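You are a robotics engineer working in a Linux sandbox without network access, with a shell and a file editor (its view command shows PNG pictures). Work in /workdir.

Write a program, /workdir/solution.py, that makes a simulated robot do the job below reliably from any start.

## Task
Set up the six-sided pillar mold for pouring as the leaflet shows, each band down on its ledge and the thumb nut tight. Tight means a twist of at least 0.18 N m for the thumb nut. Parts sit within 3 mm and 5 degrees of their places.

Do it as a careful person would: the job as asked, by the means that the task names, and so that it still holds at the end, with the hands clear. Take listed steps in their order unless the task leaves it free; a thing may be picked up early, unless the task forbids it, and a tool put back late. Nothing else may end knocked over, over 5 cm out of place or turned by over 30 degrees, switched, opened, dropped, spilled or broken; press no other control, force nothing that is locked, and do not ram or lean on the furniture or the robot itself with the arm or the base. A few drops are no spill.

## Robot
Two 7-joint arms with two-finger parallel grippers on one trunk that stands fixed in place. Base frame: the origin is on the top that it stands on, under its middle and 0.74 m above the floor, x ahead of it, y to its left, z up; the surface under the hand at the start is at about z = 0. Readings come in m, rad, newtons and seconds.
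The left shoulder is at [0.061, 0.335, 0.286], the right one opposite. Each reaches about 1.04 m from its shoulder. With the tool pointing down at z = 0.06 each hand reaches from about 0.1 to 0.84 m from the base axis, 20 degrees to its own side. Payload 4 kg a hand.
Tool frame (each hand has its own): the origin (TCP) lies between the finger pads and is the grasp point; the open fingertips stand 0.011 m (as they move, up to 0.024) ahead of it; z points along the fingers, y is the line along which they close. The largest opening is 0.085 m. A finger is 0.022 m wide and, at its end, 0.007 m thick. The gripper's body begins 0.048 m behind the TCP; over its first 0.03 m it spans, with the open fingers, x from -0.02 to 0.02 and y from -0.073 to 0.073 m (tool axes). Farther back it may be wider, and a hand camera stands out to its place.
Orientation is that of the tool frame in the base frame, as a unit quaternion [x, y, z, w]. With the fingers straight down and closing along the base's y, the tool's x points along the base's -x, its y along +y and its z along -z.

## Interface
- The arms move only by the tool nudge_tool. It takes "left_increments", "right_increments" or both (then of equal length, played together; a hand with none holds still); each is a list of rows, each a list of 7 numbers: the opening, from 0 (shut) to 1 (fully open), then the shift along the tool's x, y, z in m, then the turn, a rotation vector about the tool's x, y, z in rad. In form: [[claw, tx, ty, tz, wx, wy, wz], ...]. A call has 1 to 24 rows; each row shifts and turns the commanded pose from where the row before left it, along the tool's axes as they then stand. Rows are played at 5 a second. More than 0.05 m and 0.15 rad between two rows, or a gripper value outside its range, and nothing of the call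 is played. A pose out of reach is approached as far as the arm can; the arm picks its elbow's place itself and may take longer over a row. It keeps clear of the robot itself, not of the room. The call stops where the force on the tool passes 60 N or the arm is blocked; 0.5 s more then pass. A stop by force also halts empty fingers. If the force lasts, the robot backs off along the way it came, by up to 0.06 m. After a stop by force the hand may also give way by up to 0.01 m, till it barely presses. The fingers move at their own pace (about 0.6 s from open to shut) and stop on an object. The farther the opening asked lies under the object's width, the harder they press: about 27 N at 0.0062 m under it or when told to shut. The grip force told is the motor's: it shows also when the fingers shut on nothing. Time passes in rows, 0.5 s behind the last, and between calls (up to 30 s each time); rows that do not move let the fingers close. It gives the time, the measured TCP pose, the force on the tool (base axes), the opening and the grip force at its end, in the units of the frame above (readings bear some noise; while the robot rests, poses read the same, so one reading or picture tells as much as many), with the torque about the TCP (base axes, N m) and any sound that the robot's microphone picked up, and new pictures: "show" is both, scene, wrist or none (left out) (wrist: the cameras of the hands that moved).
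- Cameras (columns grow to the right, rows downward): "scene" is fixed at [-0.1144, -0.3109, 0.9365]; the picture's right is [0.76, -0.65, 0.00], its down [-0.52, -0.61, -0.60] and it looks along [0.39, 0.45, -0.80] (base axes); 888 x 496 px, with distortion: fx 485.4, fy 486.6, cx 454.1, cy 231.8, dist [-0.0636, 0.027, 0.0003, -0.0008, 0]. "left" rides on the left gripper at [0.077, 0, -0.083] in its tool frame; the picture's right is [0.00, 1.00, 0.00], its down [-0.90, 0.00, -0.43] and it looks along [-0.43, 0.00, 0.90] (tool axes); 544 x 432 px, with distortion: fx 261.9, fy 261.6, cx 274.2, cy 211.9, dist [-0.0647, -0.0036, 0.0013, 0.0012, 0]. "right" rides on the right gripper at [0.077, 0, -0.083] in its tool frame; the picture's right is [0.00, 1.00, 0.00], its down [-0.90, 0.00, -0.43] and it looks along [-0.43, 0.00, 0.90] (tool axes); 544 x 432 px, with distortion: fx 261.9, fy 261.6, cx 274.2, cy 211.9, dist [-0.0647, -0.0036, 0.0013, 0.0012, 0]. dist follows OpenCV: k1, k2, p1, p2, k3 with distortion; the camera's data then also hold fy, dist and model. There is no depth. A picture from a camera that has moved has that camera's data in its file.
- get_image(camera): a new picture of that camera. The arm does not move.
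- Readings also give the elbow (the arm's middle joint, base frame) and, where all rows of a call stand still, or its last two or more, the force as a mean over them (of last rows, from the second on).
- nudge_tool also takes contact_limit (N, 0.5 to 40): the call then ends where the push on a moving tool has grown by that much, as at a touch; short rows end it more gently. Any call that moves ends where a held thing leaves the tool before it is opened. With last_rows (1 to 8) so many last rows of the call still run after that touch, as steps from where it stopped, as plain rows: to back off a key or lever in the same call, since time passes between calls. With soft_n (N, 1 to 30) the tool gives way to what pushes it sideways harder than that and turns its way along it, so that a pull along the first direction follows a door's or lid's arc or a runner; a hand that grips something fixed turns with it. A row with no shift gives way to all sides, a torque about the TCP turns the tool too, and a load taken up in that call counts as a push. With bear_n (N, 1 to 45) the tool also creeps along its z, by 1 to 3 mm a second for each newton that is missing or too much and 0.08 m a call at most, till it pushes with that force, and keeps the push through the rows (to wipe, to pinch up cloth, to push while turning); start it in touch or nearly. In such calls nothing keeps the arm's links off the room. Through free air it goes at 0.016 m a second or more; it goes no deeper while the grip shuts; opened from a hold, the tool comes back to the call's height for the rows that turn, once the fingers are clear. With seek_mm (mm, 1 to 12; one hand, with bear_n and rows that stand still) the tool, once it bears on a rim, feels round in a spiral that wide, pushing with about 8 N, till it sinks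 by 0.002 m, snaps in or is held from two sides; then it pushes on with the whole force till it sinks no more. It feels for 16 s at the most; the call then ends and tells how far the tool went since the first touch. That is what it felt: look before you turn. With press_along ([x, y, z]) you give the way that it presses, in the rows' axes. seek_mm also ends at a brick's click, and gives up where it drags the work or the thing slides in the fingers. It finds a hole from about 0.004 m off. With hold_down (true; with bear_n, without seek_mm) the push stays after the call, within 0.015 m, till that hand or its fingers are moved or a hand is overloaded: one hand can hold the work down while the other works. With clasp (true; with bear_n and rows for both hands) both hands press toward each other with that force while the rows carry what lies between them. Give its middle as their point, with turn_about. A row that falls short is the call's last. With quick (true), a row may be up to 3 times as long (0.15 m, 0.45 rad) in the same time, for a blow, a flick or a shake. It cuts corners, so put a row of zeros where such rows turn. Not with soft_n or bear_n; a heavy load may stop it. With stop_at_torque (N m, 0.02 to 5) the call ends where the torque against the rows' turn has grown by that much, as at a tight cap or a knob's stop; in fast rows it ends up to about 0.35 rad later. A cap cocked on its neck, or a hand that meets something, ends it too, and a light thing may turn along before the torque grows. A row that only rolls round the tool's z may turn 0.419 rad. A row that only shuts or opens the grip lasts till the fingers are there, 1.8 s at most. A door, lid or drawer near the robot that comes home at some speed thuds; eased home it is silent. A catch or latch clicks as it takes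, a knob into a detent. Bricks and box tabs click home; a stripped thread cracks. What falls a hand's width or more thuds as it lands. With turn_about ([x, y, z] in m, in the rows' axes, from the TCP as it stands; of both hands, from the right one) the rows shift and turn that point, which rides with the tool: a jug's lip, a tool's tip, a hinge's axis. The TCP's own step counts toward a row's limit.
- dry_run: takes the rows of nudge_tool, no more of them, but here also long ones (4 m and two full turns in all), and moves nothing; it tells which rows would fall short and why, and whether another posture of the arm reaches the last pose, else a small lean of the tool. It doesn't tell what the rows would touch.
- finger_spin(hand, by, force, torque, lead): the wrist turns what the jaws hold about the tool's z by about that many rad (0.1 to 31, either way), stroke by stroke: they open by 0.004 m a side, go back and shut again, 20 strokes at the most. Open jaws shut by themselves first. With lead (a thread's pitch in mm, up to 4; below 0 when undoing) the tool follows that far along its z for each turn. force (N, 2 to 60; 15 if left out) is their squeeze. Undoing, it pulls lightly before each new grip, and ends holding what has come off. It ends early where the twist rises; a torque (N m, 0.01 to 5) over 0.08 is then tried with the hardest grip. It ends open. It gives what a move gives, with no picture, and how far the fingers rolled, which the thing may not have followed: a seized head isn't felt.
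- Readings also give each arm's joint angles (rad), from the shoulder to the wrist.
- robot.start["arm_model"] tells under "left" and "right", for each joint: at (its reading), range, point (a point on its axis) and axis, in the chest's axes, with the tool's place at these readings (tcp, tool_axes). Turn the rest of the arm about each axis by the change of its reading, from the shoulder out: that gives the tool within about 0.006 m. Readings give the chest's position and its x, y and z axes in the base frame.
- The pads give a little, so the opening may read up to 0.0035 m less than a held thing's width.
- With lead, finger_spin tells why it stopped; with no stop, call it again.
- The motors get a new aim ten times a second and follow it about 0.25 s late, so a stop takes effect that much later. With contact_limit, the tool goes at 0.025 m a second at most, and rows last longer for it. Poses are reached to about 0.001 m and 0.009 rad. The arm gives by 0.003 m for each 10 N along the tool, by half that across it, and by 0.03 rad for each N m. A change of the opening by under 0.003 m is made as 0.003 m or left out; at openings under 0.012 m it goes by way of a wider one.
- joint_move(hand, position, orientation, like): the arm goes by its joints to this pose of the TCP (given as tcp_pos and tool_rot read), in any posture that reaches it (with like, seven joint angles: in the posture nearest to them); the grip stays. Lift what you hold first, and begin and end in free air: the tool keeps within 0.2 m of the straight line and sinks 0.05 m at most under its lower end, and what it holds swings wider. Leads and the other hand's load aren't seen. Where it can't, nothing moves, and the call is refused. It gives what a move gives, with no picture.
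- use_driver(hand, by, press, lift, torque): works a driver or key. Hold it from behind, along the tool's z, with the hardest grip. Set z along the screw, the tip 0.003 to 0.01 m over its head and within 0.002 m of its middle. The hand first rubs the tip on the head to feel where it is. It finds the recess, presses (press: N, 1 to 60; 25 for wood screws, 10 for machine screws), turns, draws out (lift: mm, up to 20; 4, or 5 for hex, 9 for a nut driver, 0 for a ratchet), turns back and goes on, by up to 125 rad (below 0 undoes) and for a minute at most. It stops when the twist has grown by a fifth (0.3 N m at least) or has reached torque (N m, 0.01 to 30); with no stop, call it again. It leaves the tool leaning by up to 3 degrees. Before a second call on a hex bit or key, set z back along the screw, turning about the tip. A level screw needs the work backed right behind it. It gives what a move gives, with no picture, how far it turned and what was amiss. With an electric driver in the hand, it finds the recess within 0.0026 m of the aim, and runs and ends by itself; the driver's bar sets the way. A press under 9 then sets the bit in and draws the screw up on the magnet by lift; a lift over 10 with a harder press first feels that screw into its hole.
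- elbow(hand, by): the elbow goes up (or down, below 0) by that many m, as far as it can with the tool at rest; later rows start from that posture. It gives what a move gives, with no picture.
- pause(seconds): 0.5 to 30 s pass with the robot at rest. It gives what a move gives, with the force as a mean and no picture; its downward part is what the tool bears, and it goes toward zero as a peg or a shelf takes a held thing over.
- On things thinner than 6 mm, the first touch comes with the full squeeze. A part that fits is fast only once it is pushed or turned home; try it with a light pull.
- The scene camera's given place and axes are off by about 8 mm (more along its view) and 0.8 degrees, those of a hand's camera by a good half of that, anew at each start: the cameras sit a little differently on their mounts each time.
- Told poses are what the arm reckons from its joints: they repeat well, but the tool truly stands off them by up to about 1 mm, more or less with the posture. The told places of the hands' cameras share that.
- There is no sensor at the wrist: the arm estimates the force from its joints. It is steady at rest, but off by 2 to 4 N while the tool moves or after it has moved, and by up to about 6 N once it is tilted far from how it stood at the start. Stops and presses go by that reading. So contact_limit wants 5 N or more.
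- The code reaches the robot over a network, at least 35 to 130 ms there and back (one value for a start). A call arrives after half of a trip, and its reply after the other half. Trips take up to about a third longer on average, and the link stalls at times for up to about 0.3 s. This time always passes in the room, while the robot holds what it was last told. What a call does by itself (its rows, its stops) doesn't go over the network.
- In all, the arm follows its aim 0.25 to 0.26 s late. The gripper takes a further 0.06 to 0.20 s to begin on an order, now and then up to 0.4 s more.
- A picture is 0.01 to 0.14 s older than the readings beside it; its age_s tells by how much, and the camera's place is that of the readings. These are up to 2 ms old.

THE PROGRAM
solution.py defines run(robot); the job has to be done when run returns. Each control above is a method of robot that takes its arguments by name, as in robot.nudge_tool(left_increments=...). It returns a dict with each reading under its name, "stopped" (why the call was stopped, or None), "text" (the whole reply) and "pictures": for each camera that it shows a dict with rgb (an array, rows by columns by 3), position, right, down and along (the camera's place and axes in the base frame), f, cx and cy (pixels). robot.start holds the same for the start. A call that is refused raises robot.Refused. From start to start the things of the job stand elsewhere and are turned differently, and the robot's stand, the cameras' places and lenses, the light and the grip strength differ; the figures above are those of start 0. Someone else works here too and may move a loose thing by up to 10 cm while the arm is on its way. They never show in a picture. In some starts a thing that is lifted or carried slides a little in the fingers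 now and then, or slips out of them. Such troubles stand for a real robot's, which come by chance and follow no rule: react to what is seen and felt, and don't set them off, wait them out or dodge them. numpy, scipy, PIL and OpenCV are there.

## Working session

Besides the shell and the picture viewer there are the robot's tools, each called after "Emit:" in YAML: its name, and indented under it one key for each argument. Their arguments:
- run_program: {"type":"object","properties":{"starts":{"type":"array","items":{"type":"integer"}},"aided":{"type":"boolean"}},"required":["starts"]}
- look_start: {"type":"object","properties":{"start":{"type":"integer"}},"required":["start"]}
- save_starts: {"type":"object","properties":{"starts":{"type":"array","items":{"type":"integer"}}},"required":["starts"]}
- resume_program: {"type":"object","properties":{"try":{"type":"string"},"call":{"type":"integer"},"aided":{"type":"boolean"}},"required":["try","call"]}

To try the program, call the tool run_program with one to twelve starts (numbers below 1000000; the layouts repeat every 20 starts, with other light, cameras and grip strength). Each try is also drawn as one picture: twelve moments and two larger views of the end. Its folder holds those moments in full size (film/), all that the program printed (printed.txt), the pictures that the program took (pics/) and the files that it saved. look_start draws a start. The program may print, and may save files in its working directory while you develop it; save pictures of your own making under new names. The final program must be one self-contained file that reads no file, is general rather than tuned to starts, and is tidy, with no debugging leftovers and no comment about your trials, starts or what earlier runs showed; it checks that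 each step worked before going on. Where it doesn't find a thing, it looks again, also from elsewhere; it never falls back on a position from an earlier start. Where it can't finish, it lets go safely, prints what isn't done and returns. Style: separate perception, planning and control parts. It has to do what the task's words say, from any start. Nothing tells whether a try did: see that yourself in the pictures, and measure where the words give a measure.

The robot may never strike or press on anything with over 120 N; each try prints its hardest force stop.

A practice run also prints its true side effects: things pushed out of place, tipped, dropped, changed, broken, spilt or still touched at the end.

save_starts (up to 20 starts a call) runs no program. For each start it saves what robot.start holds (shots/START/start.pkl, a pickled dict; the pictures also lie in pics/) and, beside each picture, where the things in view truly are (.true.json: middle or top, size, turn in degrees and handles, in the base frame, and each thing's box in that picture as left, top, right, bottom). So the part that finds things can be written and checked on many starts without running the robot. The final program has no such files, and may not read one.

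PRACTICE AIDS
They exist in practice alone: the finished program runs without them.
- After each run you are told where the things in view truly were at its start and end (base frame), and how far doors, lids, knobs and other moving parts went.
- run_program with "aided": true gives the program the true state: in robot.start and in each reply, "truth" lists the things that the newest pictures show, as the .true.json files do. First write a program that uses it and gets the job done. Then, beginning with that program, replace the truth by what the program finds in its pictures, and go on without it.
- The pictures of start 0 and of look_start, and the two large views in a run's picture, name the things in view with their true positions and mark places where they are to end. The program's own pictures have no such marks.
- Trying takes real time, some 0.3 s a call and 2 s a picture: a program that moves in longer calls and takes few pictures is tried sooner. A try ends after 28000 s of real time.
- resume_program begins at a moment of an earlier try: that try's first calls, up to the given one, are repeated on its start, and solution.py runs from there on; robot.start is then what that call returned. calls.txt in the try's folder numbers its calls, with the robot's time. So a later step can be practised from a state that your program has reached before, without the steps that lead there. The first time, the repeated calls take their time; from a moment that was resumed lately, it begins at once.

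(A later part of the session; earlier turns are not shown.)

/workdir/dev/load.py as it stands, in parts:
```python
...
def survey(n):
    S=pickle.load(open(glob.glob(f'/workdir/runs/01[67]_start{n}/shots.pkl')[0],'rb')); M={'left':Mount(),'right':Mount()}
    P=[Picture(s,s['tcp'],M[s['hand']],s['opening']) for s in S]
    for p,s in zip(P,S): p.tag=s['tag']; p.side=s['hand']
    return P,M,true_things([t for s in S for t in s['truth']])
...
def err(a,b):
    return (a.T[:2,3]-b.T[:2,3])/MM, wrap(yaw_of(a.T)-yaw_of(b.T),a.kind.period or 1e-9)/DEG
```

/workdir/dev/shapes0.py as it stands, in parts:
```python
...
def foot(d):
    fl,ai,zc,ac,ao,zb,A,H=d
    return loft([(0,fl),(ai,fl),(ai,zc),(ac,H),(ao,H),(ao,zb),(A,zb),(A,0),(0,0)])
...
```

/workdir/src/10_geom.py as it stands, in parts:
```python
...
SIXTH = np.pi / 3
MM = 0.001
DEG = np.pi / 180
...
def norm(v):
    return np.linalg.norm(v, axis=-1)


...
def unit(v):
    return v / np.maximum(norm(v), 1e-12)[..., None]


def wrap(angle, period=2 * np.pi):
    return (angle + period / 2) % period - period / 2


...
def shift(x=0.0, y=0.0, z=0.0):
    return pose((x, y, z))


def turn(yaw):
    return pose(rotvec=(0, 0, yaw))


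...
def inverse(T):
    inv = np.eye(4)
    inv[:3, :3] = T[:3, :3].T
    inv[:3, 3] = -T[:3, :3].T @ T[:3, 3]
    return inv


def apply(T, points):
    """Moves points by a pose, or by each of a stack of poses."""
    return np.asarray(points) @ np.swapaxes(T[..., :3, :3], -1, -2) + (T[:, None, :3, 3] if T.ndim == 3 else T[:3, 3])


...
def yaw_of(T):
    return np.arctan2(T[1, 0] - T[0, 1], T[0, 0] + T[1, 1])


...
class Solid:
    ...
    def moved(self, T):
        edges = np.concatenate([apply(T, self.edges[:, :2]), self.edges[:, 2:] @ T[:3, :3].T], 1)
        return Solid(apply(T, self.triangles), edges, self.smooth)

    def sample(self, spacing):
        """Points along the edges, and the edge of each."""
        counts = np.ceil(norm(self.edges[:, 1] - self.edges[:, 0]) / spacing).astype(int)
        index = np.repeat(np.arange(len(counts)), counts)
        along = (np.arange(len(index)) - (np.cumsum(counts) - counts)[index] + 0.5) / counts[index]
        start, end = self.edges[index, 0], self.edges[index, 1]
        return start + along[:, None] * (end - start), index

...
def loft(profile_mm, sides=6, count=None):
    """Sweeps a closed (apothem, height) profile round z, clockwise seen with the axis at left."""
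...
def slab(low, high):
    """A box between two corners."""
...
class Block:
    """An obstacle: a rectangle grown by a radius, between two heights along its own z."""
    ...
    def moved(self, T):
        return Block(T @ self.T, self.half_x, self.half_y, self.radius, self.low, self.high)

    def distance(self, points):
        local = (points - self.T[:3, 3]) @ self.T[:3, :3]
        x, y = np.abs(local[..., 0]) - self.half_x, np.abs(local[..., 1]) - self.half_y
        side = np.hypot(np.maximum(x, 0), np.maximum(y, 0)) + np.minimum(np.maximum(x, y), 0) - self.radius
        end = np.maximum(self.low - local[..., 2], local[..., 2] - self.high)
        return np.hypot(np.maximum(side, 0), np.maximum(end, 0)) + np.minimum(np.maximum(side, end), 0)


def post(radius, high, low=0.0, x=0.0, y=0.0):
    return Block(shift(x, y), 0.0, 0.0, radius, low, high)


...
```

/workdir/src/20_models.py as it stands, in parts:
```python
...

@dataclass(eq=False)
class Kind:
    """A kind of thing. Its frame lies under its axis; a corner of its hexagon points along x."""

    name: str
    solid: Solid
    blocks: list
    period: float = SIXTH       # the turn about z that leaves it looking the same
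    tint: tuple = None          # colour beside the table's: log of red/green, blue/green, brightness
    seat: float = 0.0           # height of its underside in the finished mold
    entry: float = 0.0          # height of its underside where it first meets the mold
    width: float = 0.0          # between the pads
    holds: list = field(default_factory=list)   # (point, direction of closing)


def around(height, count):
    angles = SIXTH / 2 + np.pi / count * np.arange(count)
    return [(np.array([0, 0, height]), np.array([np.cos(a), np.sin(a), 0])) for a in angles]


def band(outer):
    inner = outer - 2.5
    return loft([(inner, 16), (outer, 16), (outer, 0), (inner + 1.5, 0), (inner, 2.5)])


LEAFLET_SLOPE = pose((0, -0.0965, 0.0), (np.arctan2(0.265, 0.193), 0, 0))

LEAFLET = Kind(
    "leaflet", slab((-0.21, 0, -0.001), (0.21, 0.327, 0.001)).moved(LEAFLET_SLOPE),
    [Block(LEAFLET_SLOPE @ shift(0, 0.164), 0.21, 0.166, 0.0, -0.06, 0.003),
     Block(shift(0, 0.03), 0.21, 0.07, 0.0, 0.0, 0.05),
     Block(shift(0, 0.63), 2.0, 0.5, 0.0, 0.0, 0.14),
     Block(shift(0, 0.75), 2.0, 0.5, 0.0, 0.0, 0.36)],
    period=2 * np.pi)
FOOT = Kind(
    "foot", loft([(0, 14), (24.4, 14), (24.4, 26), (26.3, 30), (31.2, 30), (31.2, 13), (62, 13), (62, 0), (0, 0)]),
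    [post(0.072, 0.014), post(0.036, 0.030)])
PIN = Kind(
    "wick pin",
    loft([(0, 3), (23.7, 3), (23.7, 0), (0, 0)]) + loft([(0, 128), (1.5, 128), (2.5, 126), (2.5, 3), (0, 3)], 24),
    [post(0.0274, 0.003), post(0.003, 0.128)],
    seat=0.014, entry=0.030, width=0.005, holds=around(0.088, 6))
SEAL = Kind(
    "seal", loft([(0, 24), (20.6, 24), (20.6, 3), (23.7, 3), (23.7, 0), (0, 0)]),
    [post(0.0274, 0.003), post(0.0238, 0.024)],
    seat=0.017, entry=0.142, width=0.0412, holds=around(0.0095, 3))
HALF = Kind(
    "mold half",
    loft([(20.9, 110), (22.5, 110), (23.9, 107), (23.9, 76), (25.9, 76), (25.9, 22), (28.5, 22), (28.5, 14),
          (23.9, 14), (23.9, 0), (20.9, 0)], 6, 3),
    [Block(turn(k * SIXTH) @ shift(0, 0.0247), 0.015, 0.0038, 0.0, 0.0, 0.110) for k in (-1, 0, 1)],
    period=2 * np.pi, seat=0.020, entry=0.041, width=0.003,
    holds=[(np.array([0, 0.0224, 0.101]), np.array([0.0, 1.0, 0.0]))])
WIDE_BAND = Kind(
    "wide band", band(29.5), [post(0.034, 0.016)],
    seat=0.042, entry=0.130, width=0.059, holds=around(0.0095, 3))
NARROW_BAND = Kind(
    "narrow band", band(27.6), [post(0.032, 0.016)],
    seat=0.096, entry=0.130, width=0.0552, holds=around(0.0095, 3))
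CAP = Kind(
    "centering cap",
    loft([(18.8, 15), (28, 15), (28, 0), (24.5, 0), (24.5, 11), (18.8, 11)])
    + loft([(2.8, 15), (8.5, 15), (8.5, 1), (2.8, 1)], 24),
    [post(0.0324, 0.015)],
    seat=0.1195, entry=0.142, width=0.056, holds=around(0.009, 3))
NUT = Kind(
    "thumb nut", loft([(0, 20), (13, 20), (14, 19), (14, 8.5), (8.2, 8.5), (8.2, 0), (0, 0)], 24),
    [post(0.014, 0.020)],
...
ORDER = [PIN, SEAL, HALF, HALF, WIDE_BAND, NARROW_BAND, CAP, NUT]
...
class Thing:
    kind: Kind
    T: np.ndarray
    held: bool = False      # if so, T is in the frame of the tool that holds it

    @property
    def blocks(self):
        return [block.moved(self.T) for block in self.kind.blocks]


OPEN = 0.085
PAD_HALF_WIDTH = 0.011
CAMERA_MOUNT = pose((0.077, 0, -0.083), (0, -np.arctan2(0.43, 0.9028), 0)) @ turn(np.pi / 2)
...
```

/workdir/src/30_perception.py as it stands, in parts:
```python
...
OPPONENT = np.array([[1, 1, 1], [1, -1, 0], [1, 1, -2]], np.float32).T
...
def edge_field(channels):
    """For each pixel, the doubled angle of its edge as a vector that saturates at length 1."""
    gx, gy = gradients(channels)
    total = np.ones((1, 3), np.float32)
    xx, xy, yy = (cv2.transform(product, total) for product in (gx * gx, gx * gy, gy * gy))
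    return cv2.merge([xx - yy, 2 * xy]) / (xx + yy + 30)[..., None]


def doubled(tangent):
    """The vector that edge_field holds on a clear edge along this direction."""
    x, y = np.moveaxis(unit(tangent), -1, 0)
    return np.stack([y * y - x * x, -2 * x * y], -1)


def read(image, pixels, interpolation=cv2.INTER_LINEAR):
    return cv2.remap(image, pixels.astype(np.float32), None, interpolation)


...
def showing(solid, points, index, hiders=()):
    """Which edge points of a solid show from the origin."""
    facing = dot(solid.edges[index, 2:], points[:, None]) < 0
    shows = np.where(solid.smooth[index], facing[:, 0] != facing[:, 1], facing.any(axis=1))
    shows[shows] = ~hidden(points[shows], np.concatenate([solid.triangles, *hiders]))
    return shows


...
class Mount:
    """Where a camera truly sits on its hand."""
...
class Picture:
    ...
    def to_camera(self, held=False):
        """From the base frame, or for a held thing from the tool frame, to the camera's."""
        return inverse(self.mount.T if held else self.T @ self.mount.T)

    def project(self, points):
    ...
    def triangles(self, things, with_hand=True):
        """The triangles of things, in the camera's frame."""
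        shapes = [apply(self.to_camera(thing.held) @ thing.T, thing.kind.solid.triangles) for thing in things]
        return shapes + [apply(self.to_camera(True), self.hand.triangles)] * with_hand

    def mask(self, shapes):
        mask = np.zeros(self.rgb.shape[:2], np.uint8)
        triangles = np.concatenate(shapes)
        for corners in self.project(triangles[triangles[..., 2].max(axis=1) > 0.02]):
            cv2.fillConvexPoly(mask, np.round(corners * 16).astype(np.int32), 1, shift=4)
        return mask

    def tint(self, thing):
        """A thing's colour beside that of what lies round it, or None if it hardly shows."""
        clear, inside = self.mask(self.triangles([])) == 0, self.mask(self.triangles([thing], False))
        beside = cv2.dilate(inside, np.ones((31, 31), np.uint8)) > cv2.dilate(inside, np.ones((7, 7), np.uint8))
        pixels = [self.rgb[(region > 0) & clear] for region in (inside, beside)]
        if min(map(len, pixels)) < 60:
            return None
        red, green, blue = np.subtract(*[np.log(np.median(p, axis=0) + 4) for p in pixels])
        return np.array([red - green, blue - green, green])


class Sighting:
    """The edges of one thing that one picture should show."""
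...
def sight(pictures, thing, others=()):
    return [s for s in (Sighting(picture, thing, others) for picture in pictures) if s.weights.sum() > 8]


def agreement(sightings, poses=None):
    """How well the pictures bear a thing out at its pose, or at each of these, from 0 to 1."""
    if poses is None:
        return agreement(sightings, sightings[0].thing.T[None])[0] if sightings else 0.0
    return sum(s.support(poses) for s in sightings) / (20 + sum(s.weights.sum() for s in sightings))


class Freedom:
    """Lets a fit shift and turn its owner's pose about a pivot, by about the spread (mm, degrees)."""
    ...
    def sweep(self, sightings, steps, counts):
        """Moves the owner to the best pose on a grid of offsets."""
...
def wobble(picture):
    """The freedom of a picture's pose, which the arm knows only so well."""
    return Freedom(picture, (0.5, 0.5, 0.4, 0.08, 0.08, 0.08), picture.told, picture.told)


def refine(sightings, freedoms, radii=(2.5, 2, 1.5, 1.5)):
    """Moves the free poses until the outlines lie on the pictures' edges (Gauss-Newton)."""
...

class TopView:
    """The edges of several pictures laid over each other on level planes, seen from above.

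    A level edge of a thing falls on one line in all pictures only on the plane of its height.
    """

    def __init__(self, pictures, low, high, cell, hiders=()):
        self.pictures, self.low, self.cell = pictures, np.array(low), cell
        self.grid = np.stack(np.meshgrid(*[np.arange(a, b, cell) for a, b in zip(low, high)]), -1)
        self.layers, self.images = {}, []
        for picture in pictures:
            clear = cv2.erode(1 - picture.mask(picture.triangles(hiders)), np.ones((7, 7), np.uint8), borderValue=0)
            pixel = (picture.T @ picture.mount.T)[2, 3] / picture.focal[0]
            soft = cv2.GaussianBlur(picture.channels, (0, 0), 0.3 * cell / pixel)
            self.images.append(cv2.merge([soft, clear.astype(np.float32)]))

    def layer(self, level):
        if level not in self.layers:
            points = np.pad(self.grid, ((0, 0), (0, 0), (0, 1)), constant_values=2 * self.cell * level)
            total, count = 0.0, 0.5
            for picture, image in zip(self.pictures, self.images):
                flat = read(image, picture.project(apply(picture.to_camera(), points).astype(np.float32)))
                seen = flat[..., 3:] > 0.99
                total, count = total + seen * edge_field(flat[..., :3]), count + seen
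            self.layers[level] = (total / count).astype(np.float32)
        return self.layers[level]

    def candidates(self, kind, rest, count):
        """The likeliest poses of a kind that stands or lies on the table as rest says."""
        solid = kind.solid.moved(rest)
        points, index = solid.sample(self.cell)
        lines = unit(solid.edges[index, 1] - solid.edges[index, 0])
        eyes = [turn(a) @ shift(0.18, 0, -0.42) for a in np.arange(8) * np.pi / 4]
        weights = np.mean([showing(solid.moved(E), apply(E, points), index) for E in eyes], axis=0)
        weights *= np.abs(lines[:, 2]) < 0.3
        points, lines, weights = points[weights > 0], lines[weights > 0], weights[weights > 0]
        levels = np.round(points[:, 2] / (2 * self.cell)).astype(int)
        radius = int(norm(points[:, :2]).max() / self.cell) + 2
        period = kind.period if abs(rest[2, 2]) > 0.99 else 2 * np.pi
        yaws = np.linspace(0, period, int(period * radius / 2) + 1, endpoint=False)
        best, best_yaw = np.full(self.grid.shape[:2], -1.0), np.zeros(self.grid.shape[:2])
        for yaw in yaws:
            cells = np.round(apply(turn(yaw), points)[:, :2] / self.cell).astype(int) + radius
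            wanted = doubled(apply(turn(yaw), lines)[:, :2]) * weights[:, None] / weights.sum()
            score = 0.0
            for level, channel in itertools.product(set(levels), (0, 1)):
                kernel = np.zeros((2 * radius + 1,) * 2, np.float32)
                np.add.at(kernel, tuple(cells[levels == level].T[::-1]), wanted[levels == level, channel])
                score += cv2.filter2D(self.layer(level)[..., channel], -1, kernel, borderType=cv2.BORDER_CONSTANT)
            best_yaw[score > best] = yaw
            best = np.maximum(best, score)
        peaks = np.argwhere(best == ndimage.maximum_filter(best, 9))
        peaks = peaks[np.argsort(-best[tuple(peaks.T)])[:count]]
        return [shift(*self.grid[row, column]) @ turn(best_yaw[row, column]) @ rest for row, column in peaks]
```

```bash
cd /workdir && cat > dev/t4.py <<'E'
exec(open('/workdir/dev/load.py').read())
for n in map(int,sys.argv[1:]):
    t0=time.time(); P,M,TT=survey(n); cal,FT=pickle.load(open(f'/workdir/dev/cal_{n}.pkl','rb'))
    for k in M: M[k].T=cal[k]
    L=[t for t in TT if t.kind is LEAFLET]
    top=TopView(P,(-0.08,-0.62),(0.95,0.62),0.002,L); o=f'{n}'
    for kind in dict.fromkeys(ORDER):
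        C=top.candidates(kind,np.eye(4),12)
        for T in [t for t in TT if t.kind is kind]:
            d=[(norm(c[:2,3]-T.T[:2,3]),abs(wrap(yaw_of(c)-yaw_of(T.T),kind.period or 1e-9))) for c in C]
            i=int(np.argmin([a+b*0.03 for a,b in d])); o+=f' | {kind.name[:4]} {i} {d[i][0]*1e3:.0f}/{d[i][1]/DEG:.0f}'
    print(o,'%.0fs'%(time.time()-t0))
E
(python dev/t4.py $(seq 100 109) > /tmp/a.txt &  python dev/t4.py $(seq 110 119) > /tmp/b.txt; wait); cat /tmp/a.txt /tmp/b.txt
```

```text
100 | wick 1 1/3 | seal 0 2/1 | mold 2 2/4 | mold 0 1/2 | wide 0 1/0 | narr 1 1/0 | cent 2 0/0 | thum 0 1/0 17s
101 | wick 0 1/0 | seal 1 1/6 | mold 0 1/4 | mold 8 1/5 | wide 1 1/1 | narr 0 0/1 | cent 1 1/0 | thum 0 1/0 16s
102 | wick 1 0/3 | seal 0 1/4 | mold 0 2/4 | mold 1 1/2 | wide 0 1/2 | narr 1 1/3 | cent 0 0/3 | thum 0 1/0 16s
103 | wick 1 1/1 | seal 1 2/1 | mold 1 2/1 | mold 0 4/5 | wide 1 0/2 | narr 0 1/2 | cent 2 1/1 | thum 0 2/0 17s
104 | wick 2 1/1 | seal 0 0/2 | mold 0 2/1 | mold 1 2/0 | wide 0 1/1 | narr 1 1/1 | cent 1 1/0 | thum 0 1/0 17s
105 | wick 0 1/3 | seal 0 1/3 | mold 0 2/0 | mold 3 1/1 | wide 0 2/0 | narr 1 2/1 | cent 2 1/3 | thum 0 2/0 16s
106 | wick 0 0/1 | seal 1 2/11 | mold 1 4/5 | mold 0 1/4 | wide 1 1/1 | narr 0 2/2 | cent 1 1/1 | thum 0 2/0 16s
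107 | wick 0 1/2 | seal 0 1/1 | mold 0 1/4 | mold 8 2/1 | wide 0 0/2 | narr 1 1/3 | cent 2 1/3 | thum 0 0/0 16s
108 | wick 1 1/1 | seal 1 0/3 | mold 1 2/0 | mold 0 1/0 | wide 1 2/1 | narr 0 0/2 | cent 1 1/3 | thum 0 1/0 16s
109 | wick 0 1/2 | seal 0 1/4 | mold 0 5/0 | mold 1 0/1 | wide 1 2/2 | narr 0 1/1 | cent 2 2/3 | thum 0 0/0 16s
110 | wick 0 1/3 | seal 0 3/1 | mold 0 2/4 | mold 1 1/2 | wide 1 1/1 | narr 0 1/3 | cent 1 1/3 | thum 0 1/0 17s
111 | wick 0 1/3 | seal 0 1/2 | mold 0 2/2 | mold 1 2/4 | wide 1 2/3 | narr 0 0/1 | cent 2 1/0 | thum 0 1/0 16s
112 | wick 0 0/2 | seal 0 0/3 | mold 0 2/1 | mold 1 1/6 | wide 0 1/1 | narr 1 1/0 | cent 2 1/2 | thum 0 1/0 16s
113 | wick 0 0/1 | seal 0 1/5 | mold 1 3/5 | mold 2 2/2 | wide 1 1/2 | narr 0 0/1 | cent 2 0/0 | thum 0 1/0 17s
114 | wick 0 1/2 | seal 0 2/2 | mold 1 2/5 | mold 0 2/1 | wide 0 0/0 | narr 1 1/1 | cent 2 1/1 | thum 0 1/0 16s
115 | wick 0 0/1 | seal 0 2/0 | mold 3 4/5 | mold 0 1/3 | wide 1 1/2 | narr 0 1/1 | cent 2 1/2 | thum 0 1/0 16s
116 | wick 0 1/3 | seal 3 1/13 | mold 4 3/2 | mold 0 1/3 | wide 0 1/1 | narr 0 2/1 | cent 2 1/2 | thum 0 0/0 16s
117 | wick 0 1/3 | seal 2 1/1 | mold 1 1/1 | mold 0 3/4 | wide 1 1/3 | narr 0 1/1 | cent 1 1/4 | thum 0 1/0 16s
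118 | wick 2 1/3 | seal 2 1/5 | mold 6 1/5 | mold 7 1/4 | wide 1 0/2 | narr 0 1/1 | cent 1 1/2 | thum 0 1/0 16s
119 | wick 0 0/2 | seal 0 2/4 | mold 0 1/1 | mold 2 3/5 | wide 0 1/0 | narr 0 1/2 | cent 1 1/1 | thum 0 1/0 15s
```

```bash
cd /workdir && python - <<'E'
s=open('src/30_perception.py').read()
i=s.index('class TopView:')
s=s[:i]+'''class TopView:
    """Several pictures laid over each other on level planes: their edges and their paleness.

    A level edge of a thing falls on one line in all pictures only on the plane of its height.
    """

    def __init__(self, pictures, area, cell, hiders=()):
        self.pictures, self.cell = pictures, cell
        self.grid = np.stack(np.meshgrid(*[np.arange(low, high, cell) for low, high in zip(*area)]), -1)
        self.layers, self.images = {}, []
        for picture in pictures:
            clear = cv2.erode(1 - picture.mask(picture.triangles(hiders)), np.ones((7, 7), np.uint8), borderValue=0)
            pixel = (picture.T @ picture.mount.T)[2, 3] / picture.focal[0]
            blur = 0.3 * cell / pixel
            self.images.append((cv2.GaussianBlur(picture.channels, (0, 0), blur),
                                cv2.GaussianBlur(picture.paleness(), (0, 0), blur), clear.astype(np.float32)))

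    def layer(self, level):
        if level not in self.layers:
            points = np.pad(self.grid, ((0, 0), (0, 0), (0, 1)), constant_values=2 * self.cell * level)
            total, count = 0.0, 0.5
            for picture, images in zip(self.pictures, self.images):
                pixels = picture.project(apply(picture.to_camera(), points).astype(np.float32))
                channels, paleness, clear = (read(image, pixels) for image in images)
                seen = (clear[..., None] > 0.99).astype(np.float32)
                total, count = total + seen * cv2.merge([edge_field(channels), paleness]), count + seen
            self.layers[level] = cv2.split(total / count)
        return self.layers[level]

    def peaks(self, points, wanted, period, count):
        """The best places for a pattern: points, and for each yaw what the layers should hold at them."""
        levels = np.round(points[:, 2] / (2 * self.cell)).astype(int)
        radius = int(norm(points[:, :2]).max() / self.cell) + 2
        best, best_yaw = np.full(self.grid.shape[:2], -np.inf), np.zeros(self.grid.shape[:2])
        for yaw in np.linspace(0, period, int(period * radius / 2) + 1, endpoint=False):
            cells = np.round(apply(turn(yaw), points)[:, :2] / self.cell).astype(int) + radius
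            score = 0.0
            for level, (channel, values) in itertools.product(set(levels), wanted(yaw).items()):
                kernel = np.zeros((2 * radius + 1,) * 2, np.float32)
                np.add.at(kernel, tuple(cells[levels == level].T[::-1]), values[levels == level])
                score += cv2.filter2D(self.layer(level)[channel], -1, kernel, borderType=cv2.BORDER_CONSTANT)
            best_yaw[score > best] = yaw
            best = np.maximum(best, score)
        peaks = np.argwhere((best == ndimage.maximum_filter(best, 7)) & (best > 0))
        peaks = peaks[np.argsort(-best[tuple(peaks.T)])[:count]]
        return [shift(*self.grid[row, column]) @ turn(best_yaw[row, column]) for row, column in peaks]

    def places_of(self, kind, rest, count):
        """The likeliest poses of a kind that stands or lies on the table as rest says."""
        solid = kind.solid.moved(rest)
        points, index = solid.sample(self.cell)
        lines = unit(solid.edges[index, 1] - solid.edges[index, 0])
        eyes = [turn(a) @ shift(0.18, 0, -0.42) for a in np.arange(8) * np.pi / 4]
        weights = np.mean([showing(solid.moved(E), apply(E, points), index) for E in eyes], axis=0)
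        level = (weights > 0) & (np.abs(lines[:, 2]) < 0.3)

        def wanted(yaw):
            return dict(enumerate(doubled(apply(turn(yaw), lines[level])[:, :2]).T * weights[level]))

        period = kind.period if abs(rest[2, 2]) > 0.99 else 2 * np.pi
        return [T @ rest for T in self.peaks(points[level], wanted, period, count)]

    def places_of_leaflet(self, count):
        """The likeliest poses of a pale slope with bare table before it and beside it."""
        face = np.array(list(itertools.product(np.linspace(-0.2, 0.2, 21), np.linspace(0.01, 0.2, 8), [0])))
        beside = np.array(list(itertools.product((-0.24, -0.22, 0.22, 0.24), np.linspace(0, 0.1, 8), [0])))
        before = np.array(list(itertools.product(np.linspace(-0.2, 0.2, 21), (-0.11, -0.13), [0])))
        points = np.concatenate([apply(LEAFLET_SLOPE, face), apply(LEAFLET_SLOPE, beside), before])
        signs = np.where(np.arange(len(points)) < len(face), 1.0, -2.0)
        return self.peaks(points, lambda yaw: {2: signs}, 2 * np.pi, count)
'''
s=s.replace('''    def tint(self, thing):''','''    def paleness(self):
        """For each pixel, 1 where it is clearly less yellow than the table and -1 where it is not."""
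        light, _, yellow = cv2.split(cv2.blur(self.rgb, (3, 3)) @ OPPONENT)
        yellow /= light + 12
        return np.clip((np.percentile(yellow[:self.size[1] // 2], 70) - yellow - 0.07) / 0.03, -1, 1).astype(np.float32)

    def tint(self, thing):''')
open('src/30_perception.py','w').write(s)
E
cat > dev/t3.py <<'E'
exec(open('/workdir/dev/load.py').read())
for n in map(int,sys.argv[1:]):
    t0=time.time(); P,M,TT=survey(n); P=[p for p in P if p.tag=='survey']
    top=TopView(P,((-0.1,-0.65),(1.0,0.65)),0.008); o=f'{n}'
    T=[t for t in TT if t.kind is LEAFLET][0]; C=top.places_of_leaflet(4)
    for c in C:
        t=Thing(LEAFLET,c); f=Freedom(t,(30,30,0,0,0,5),c); f.sweep(sight(P,t),(3,3,0,0,0,1),(8,6,0,0,0,4)); refine(sight(P,t),[f])
        o+=f' | {norm(c[:2,3]-T.T[:2,3])*1e3:.0f} {wrap(yaw_of(c)-yaw_of(T.T))/DEG:.0f} -> {(inverse(T.T)@t.T)[:2,3]/MM} {agreement(sight(P,t)):.2f}'.replace('  ',' ') if c is C[0] else f' | {agreement(sight(P,t)):.2f}'
    print(o,'%.1fs'%(time.time()-t0))
E
(python dev/t3.py $(seq 100 109) > /tmp/a.txt &  python dev/t3.py $(seq 110 119) > /tmp/b.txt; wait); cat /tmp/a.txt /tmp/b.txt
```

```text
100 | 8 -2 -> [-6.149 2.104] 0.24 | 0.06 | 0.07 | 0.03 4.0s
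101 | 2 -0 -> [ 0.65 -2.961] 0.26 | 0.08 | 0.07 | 0.07 3.5s
102 | 1 -1 -> [3.256 1.638] 0.28 | 0.10 | 0.02 | 0.07 3.5s
103 | 4 1 -> [-1.863 1.934] 0.34 | 0.06 | 0.07 | 0.05 4.6s
104 | 1 1 -> [-1.135 0.251] 0.37 | 0.06 | 0.02 | 0.04 4.0s
105 | 7 -3 -> [-2.879 0.509] 0.38 | 0.04 | 0.04 | 0.12 3.9s
106 | 4 1 -> [-2.864 -3.113] 0.29 | 0.10 | 0.01 | 0.04 3.9s
107 | 5 1 -> [ 5.313 -3.66 ] 0.25 | 0.07 | 0.13 | 0.07 3.7s
108 | 1 0 -> [1.682 0.312] 0.30 | 0.11 | 0.06 | 0.09 4.0s
109 | 6 2 -> [2.251 0.421] 0.34 | 0.08 | 0.10 | 0.07 4.1s
110 | 3 -0 -> [5.278 3.019] 0.29 | 0.06 | 0.06 | 0.10 3.6s
111 | 1 6 -> [7.054 1.848] 0.28 | 0.06 | 0.08 | 0.07 4.0s
112 | 6 2 -> [-4.61 -2.144] 0.30 | 0.10 | 0.03 | 0.07 3.7s
113 | 6 1 -> [ 1.83 -0.763] 0.33 | 0.09 | 0.11 | 0.03 4.3s
114 | 4 2 -> [-3.748 2.039] 0.32 | 0.10 | 0.08 | 0.11 4.2s
115 | 28 2 -> [3.424 0.223] 0.23 | 0.09 | 0.11 | 0.05 4.5s
116 | 2 3 -> [3.06 1.031] 0.33 | 0.09 | 0.04 | 0.08 4.3s
117 | 3 1 -> [-0.151 -1.684] 0.27 | 0.06 | 0.06 | 0.09 4.0s
118 | 4 -0 -> [7.433 1.244] 0.24 | 0.08 | 0.07 | 0.05 4.1s
119 | 5 2 -> [ 4.092 -2.458] 0.29 | 0.03 | 0.07 | 0.06 4.3s
```

```bash
cd /workdir && python - <<'E'
s=open('src/20_models.py').read()
i=s.index('@dataclass(eq=False)\nclass Kind'); j=s.index('def around')
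s=s[:i]+'''@dataclass(eq=False)
class Kind:
    """A kind of thing. Its frame lies under its axis; a corner of its hexagon points along x."""

    name: str
    solid: Solid
    blocks: list
    tint: tuple                 # colour beside the table's: log of red/green, blue/green, brightness
    clarity: float              # the share of its outline that has to show in a picture
    period: float = SIXTH       # the turn about z that leaves it looking the same
    seat: float = 0.0           # height of its underside in the finished mold,
    entry: float = 0.0          # where it first meets the mold,
    release: float = 0.0        # and where the hand lets go of it
    width: float = 0.0          # between the pads
    squeeze: float = 0.0        # the opening to ask for
    most_tilt: float = 0.0      # of the hand that puts it in
    holds: list = field(default_factory=list)   # (point, direction of closing)


'''+s[j:]
i=s.index('LEAFLET = Kind('); j=s.index('ORDER = ')
s=s[:i]+'''LEAFLET = Kind(
    "leaflet", slab((-0.21, 0, -0.001), (0.21, 0.327, 0.001)).moved(LEAFLET_SLOPE),
    [Block(LEAFLET_SLOPE @ shift(0, 0.164), 0.213, 0.166, 0.0, -0.06, 0.004),
     Block(shift(0, 0.03), 0.21, 0.07, 0.0, 0.0, 0.05),
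     Block(shift(0, 0.63), 2.0, 0.5, 0.0, 0.0, 0.14),
     Block(shift(0, 0.75), 2.0, 0.5, 0.0, 0.0, 0.36)],
    tint=(-0.06, 0.15, 0.28), clarity=0.15, period=2 * np.pi)
FOOT = Kind(
    "foot", loft([(0, 14), (24.4, 14), (24.4, 26), (26.3, 30), (31.2, 30), (31.2, 13), (62, 13), (62, 0), (0, 0)]),
    [post(0.072, 0.014), post(0.036, 0.030)],
    tint=(-0.20, 0.23, -0.30), clarity=0.30)
PIN = Kind(
    "wick pin",
    loft([(0, 3), (23.7, 3), (23.7, 0), (0, 0)]) + loft([(0, 128), (1.5, 128), (2.5, 126), (2.5, 3), (0, 3)], 24),
    [post(0.0274, 0.003), post(0.003, 0.128)],
    tint=(-0.07, 0.15, 0.15), clarity=0.30, seat=0.014, entry=0.030, release=0.014,
    width=0.005, most_tilt=25 * DEG, holds=around(0.090, 6))
SEAL = Kind(
    "seal", loft([(0, 24), (20.6, 24), (20.6, 3), (23.7, 3), (23.7, 0), (0, 0)]),
    [post(0.0274, 0.003), post(0.0238, 0.024)],
    tint=(0.62, -0.06, -0.52), clarity=0.38, seat=0.017, entry=0.142, release=0.133,
    width=0.0412, squeeze=0.036, most_tilt=25 * DEG, holds=around(0.014, 3))
HALF = Kind(
    "mold half",
    loft([(20.9, 110), (22.5, 110), (23.9, 107), (23.9, 76), (25.9, 76), (25.9, 22), (28.5, 22), (28.5, 14),
          (23.9, 14), (23.9, 0), (20.9, 0)], 6, 3),
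    [Block(turn(k * SIXTH) @ shift(0, 0.0224 + grow), 0.0138, 0.0015 + grow, 0.0, 0.0, top)
     for k in (-1, 0, 1) for grow, top in ((0.0, 0.110), (0.0023, 0.022))],
    tint=(0.0, -0.03, -0.30), clarity=0.17, period=2 * np.pi, seat=0.020, entry=0.041, release=0.020,
    width=0.003, most_tilt=4 * DEG, holds=[(np.array([0, 0.0224, 0.101]), np.array([0.0, 1.0, 0.0]))])
WIDE_BAND = Kind(
    "wide band", band(29.5), [post(0.034, 0.016)],
    tint=(-0.36, 0.55, -0.62), clarity=0.45, seat=0.042, entry=0.130, release=0.080,
    width=0.059, most_tilt=25 * DEG, holds=around(0.0095, 3))
NARROW_BAND = Kind(
    "narrow band", band(27.6), [post(0.032, 0.016)],
    tint=(0.46, -0.62, -0.51), clarity=0.45, seat=0.096, entry=0.130, release=0.096,
    width=0.0552, most_tilt=25 * DEG, holds=around(0.0095, 3))
CAP = Kind(
    "centering cap",
    loft([(18.8, 15), (28, 15), (28, 0), (24.5, 0), (24.5, 11), (18.8, 11)])
    + loft([(2.8, 15), (8.5, 15), (8.5, 1), (2.8, 1)], 24),
    [post(0.0324, 0.015)],
    tint=(-0.05, 0.14, -0.74), clarity=0.30, seat=0.1195, entry=0.142, release=0.1195,
    width=0.056, most_tilt=25 * DEG, holds=around(0.009, 3))
NUT = Kind(
    "thumb nut", loft([(0, 20), (13, 20), (14, 19), (14, 8.5), (8.2, 8.5), (8.2, 0), (0, 0)], 24),
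    [post(0.014, 0.020)],
    tint=(0.12, -0.52, -0.05), clarity=0.40, period=0.0, seat=0.135, entry=0.142, release=0.140,
    width=0.028, most_tilt=4 * DEG, holds=around(0.0135, 6))

'''+s[j:]
s=s.replace('''    @property
    def blocks(self):''','''    @property
    def middle(self):
        return apply(self.T, self.kind.solid.middle)

    @property
    def blocks(self):''')
open('src/20_models.py','w').write(s)
E
cat > src/35_scene.py <<'E'


def nearby(point, radius):
    return point[:2] - radius, point[:2] + radius


class Scene:
    """What is known of the table: the leaflet, the foot, the parts built into it and the loose ones."""

    TABLE = ((-0.08, -0.62), (0.96, 0.62))

    def __init__(self):
        self.mounts = {"left": Mount(), "right": Mount()}
        self.leaflet = self.foot = None
        self.built = []     # their poses are in the foot's frame
        self.loose = []

    @property
    def mold(self):
        return [self.foot] + [Thing(part.kind, self.foot.T @ part.T) for part in self.built] if self.foot else []

    @property
    def things(self):
        return [self.leaflet] * bool(self.leaflet) + self.mold + self.loose

    def others(self, thing):
        """Whatever is near enough to hide some of a thing."""
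        return [other for other in self.things if other is not thing
                and (other is self.leaflet or norm(other.middle - thing.middle) < 0.17)]

    def weigh(self, pictures, thing, span=4.0, load=None):
        """Fits a thing on the table to the pictures, and tells how well it shows: enough from 1 on."""
        others = self.others(thing) + [load] * bool(load)
        size = norm(np.ptp(thing.kind.solid.triangles, axis=(0, 1))[:2])
        freedom = Freedom(thing, (span, span, 0, 0, 0, 10), shift(*thing.middle))
        step = max(1.0, span / 6)
        counts = (round(span / step),) * 2 + (0, 0, 0, 4)
        freedom.sweep(sight(pictures, thing, others), (step, step, 0, 0, 0, step * 2 * MM / size / DEG), counts)
        sightings = sight(pictures, thing, others)
        refine(sightings, [freedom])
        tints = [tint for tint in (s.picture.tint(thing) for s in sightings) if tint is not None]
        if not tints:
            return 0.0
        leeway = 0.08 + 0.45 * norm(thing.kind.tint[:2])
        off = (np.median(tints, axis=0) - thing.kind.tint) / (leeway, leeway, 0.7)
        return agreement(sightings) / thing.kind.clarity / (1 + (norm(off) / 1.3) ** 4)

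    def overlaps(self, thing):
        points = apply(thing.T, thing.kind.solid.sample(0.01)[0])
        return any(np.mean(block.distance(points) < -1.5 * MM) > 0.1
                   for other in self.others(thing) for block in other.blocks)

    def best_of(self, pictures, kind, places, span=4.0):
        """The thing at the place where the pictures show it best, or None."""
        things = [thing for thing in (Thing(kind, T) for T in places) if not self.overlaps(thing)]
        merits = [self.weigh(pictures, thing, span) for thing in things]
        return things[np.argmax(merits)] if things and max(merits) >= 1 else None

    def find_leaflet_and_foot(self, pictures):
        if not self.leaflet:
            places = TopView(pictures, self.TABLE, 0.008).places_of_leaflet(3)
            self.leaflet = self.best_of(pictures, LEAFLET, places, 24)
        self.foot = None
        places = TopView(pictures, self.TABLE, 0.005, self.things[:1]).places_of(FOOT, np.eye(4), 3)
        clearest = sorted(pictures, key=lambda p: -max(Sighting(p, Thing(FOOT, T)).weights.sum() for T in places[:1]))
        for picture in clearest[:4] if places else []:
            self.foot = self.foot or self.best_of([picture], FOOT, places, 12)

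    def calibrate(self, pictures):
        """Finds how the cameras sit on the hands, from how the foot and the parts show in many pictures."""
        usable = []
        for picture in pictures:
            seen = Thing(FOOT, self.foot.T)
            sightings = sight([picture], seen, [self.leaflet] * bool(self.leaflet))
            Freedom(seen, np.ones(6)).sweep(sightings, (1.5, 1.5, 0, 0, 0, 2), (13, 13, 0, 0, 0, 1))
            if agreement(sightings) > FOOT.clarity:
                picture.T = shift(*self.foot.T[:3, 3] - seen.T[:3, 3]) @ picture.T
                usable.append(picture)
        self.adjust(usable, [self.foot], (3, 3, 2.5, 2))
        self.adjust(usable, [self.foot])

    def adjust(self, pictures, things, radii=(2, 1.5, 1.5)):
        """Fits things, the cameras' mounts and the pictures' poses all together."""
        freedoms = [Freedom(thing, (20, 20, 0, 0, 0, 10)) for thing in things] + [wobble(p) for p in pictures]
        freedoms += [Freedom(mount, (4, 4, 6, 0.5, 0.5, 0.5), CAMERA_MOUNT, CAMERA_MOUNT)
                     for mount in self.mounts.values()]
        refine([s for thing in things for s in sight(pictures, thing, self.others(thing))], freedoms, radii)

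    def find_parts(self, pictures, kinds, area=TABLE):
        """Adds a loose part of each kind, the clearest kinds first. Returns the kinds that don't show."""
        view = TopView(pictures, area, 0.002, [self.leaflet] * bool(self.leaflet))
        missing = []
        for kind in sorted(kinds, key=lambda kind: -kind.clarity):
            thing = self.best_of(pictures, kind, view.places_of(kind, np.eye(4), 16 if kind is HALF else 6))
            if thing:
                self.loose.append(thing)
            else:
                missing.append(kind)
        return missing
E
cat > dev/t5.py <<'E'
exec(open('/workdir/dev/load.py').read())
W=Scene.weigh; log=[]
def weigh(self,p,t,*a,**k):
    m=W(self,p,t,*a,**k); log.append((t,m)); return m
Scene.weigh=weigh
for n in map(int,sys.argv[1:]):
    t0=time.time(); P,M,TT=survey(n); sc=Scene(); sc.mounts=M; log.clear()
    sc.find_leaflet_and_foot([p for p in P if p.tag=='survey']); sc.calibrate(P); t1=time.time()
    miss=sc.find_parts(P,ORDER); t2=time.time(); sc.adjust(P,[sc.foot]+[t for t in sc.loose if t.kind is not HALF])
    o=f'{n} miss {[k.name for k in miss]}'; E=[]
    for t in sc.things[1:]:
        T=min((T for T in TT if T.kind is t.kind),key=lambda T:norm(T.middle-t.middle)); E.append([norm(err(t,T)[0]),abs(err(t,T)[1])])
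    good=lambda t:any(T.kind is t.kind and norm(T.middle-t.middle)<0.012 for T in TT)
    for k in [LEAFLET,FOOT]+list(dict.fromkeys(ORDER)):
        tr=[min(max([m for t,m in log if t.kind is k and norm(T.middle-t.middle)<0.012]+[0]) for T in TT if T.kind is k)][0]
        o+=f' {k.name[:4]} {tr:.1f}/{max([m for t,m in log if t.kind is k and not good(t)]+[0]):.1f}'
    print(o,'err',np.max(E,0).round(1),'%.0f %.0fs'%(t1-t0,t2-t1),flush=True)
    pickle.dump(({k:m.T for k,m in M.items()},sc.foot.T),open(f'/workdir/dev/cal_{n}.pkl','wb'))
E
export OMP_NUM_THREADS=1 OPENBLAS_NUM_THREADS=1; (python dev/t5.py $(seq 100 109) > /tmp/a.txt 2>&1 &  python dev/t5.py $(seq 110 119) > /tmp/b.txt 2>&1; wait); cat /tmp/a.txt /tmp/b.txt
```

```text
100 miss [] leaf 1.7/0.3 foot 1.5/0.7 wick 2.1/0.3 seal 1.9/0.1 mold 1.6/0.6 wide 1.7/0.5 narr 1.6/0.3 cent 1.6/0.0 thum 2.0/0.1 err [1.4 0.7] 6 30s
101 miss [] leaf 1.7/0.5 foot 1.9/0.5 wick 2.0/0.2 seal 2.0/0.1 mold 2.2/0.4 wide 1.6/0.5 narr 1.8/0.3 cent 1.7/0.0 thum 2.1/0.1 err [0.9 0.6] 5 30s
102 miss [] leaf 2.0/0.6 foot 2.1/0.6 wick 2.1/0.5 seal 2.0/0.2 mold 2.6/1.5 wide 1.9/0.5 narr 1.7/0.4 cent 2.0/0.0 thum 1.9/0.1 err [1.7 0.6] 5 30s
103 miss [] leaf 2.2/0.4 foot 2.1/0.6 wick 2.4/0.3 seal 1.6/0.1 mold 2.5/1.4 wide 1.8/0.5 narr 1.9/0.3 cent 1.9/0.0 thum 2.1/0.1 err [1.  0.7] 6 31s
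104 miss [] leaf 2.3/0.4 foot 2.2/0.7 wick 2.1/0.4 seal 2.1/0.2 mold 0.0/1.4 wide 1.8/0.5 narr 1.8/0.4 cent 1.9/0.9 thum 2.1/0.1 err [1.9 0.8] 5 30s
105 miss [] leaf 2.6/0.3 foot 2.2/0.3 wick 2.3/0.3 seal 2.2/0.2 mold 2.3/0.3 wide 1.8/0.5 narr 1.8/0.3 cent 1.9/0.0 thum 2.1/0.1 err [1.  0.3] 5 29s
106 miss [] leaf 1.9/0.4 foot 2.0/0.4 wick 2.3/0.4 seal 2.0/0.2 mold 2.2/0.0 wide 1.8/0.6 narr 1.8/0.3 cent 2.0/0.0 thum 2.2/0.1 err [2.  0.9] 5 31s
107 miss [] leaf 1.7/0.7 foot 1.8/0.1 wick 2.5/0.3 seal 1.9/0.1 mold 2.4/0.2 wide 1.9/0.4 narr 1.8/0.3 cent 1.6/0.0 thum 2.0/0.1 err [1.1 0.7] 5 30s
108 miss [] leaf 2.0/1.1 foot 2.1/0.4 wick 2.4/0.5 seal 2.0/0.2 mold 2.2/0.6 wide 1.8/0.4 narr 1.8/0.3 cent 2.0/0.0 thum 1.9/0.1 err [1.4 0.4] 6 29s
109 miss [] leaf 2.3/0.5 foot 2.0/0.2 wick 2.5/0.3 seal 2.2/0.2 mold 2.4/0.9 wide 1.8/0.4 narr 1.8/0.4 cent 1.9/0.0 thum 2.2/0.1 err [2.4 0.6] 6 29s
110 miss [] leaf 1.8/0.4 foot 2.3/0.3 wick 2.3/0.3 seal 2.1/0.1 mold 2.6/0.0 wide 1.8/0.6 narr 1.8/0.3 cent 1.9/0.0 thum 2.2/0.1 err [1.3 0.6] 6 30s
111 miss [] leaf 2.2/0.6 foot 2.0/0.0 wick 2.3/0.4 seal 2.0/0.2 mold 2.3/0.9 wide 1.8/0.5 narr 1.8/0.3 cent 1.8/0.0 thum 2.1/0.1 err [1.4 0.8] 5 30s
112 miss [] leaf 1.8/0.4 foot 1.9/0.5 wick 2.2/0.3 seal 2.0/0.1 mold 2.6/0.6 wide 1.7/0.4 narr 1.8/0.4 cent 1.7/0.0 thum 2.1/0.1 err [1.7 0.5] 5 30s
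113 miss [] leaf 2.1/0.6 foot 2.0/0.6 wick 2.4/0.3 seal 2.1/0.1 mold 2.4/1.0 wide 1.8/0.6 narr 1.8/0.4 cent 1.9/0.0 thum 2.1/0.1 err [1.4 0.4] 6 32s
114 miss [] leaf 2.1/0.4 foot 2.1/0.8 wick 2.2/0.4 seal 2.0/0.2 mold 1.7/0.7 wide 1.9/0.5 narr 1.7/0.4 cent 1.9/0.0 thum 2.1/0.1 err [1.1 0.4] 5 30s
115 miss [] leaf 1.6/0.6 foot 1.9/0.5 wick 2.3/0.4 seal 2.2/0.2 mold 1.9/0.7 wide 1.8/0.4 narr 1.8/0.4 cent 1.5/0.0 thum 2.1/0.1 err [1.6 0.7] 6 29s
116 miss [] leaf 2.2/0.6 foot 2.0/0.6 wick 2.3/0.2 seal 2.1/0.2 mold 2.7/0.4 wide 1.8/0.5 narr 1.8/0.4 cent 2.0/0.0 thum 2.2/0.1 err [1.4 1. ] 5 30s
117 miss [] leaf 1.6/0.3 foot 1.5/0.7 wick 2.2/0.3 seal 1.8/0.1 mold 2.2/0.0 wide 1.7/0.4 narr 1.7/0.4 cent 1.6/0.0 thum 2.0/0.0 err [1.3 0.6] 6 30s
118 miss [] leaf 1.6/0.4 foot 1.7/0.1 wick 2.2/0.5 seal 1.9/0.2 mold 2.1/0.8 wide 1.8/0.5 narr 1.8/0.4 cent 1.8/0.0 thum 2.2/0.1 err [1.2 0.5] 5 28s
119 miss [] leaf 1.9/0.4 foot 1.7/0.4 wick 2.2/0.4 seal 2.1/0.2 mold 2.0/0.9 wide 1.8/0.6 narr 1.8/0.3 cent 1.9/0.0 thum 2.1/0.1 err [1.7 0.9] 6 28s
```

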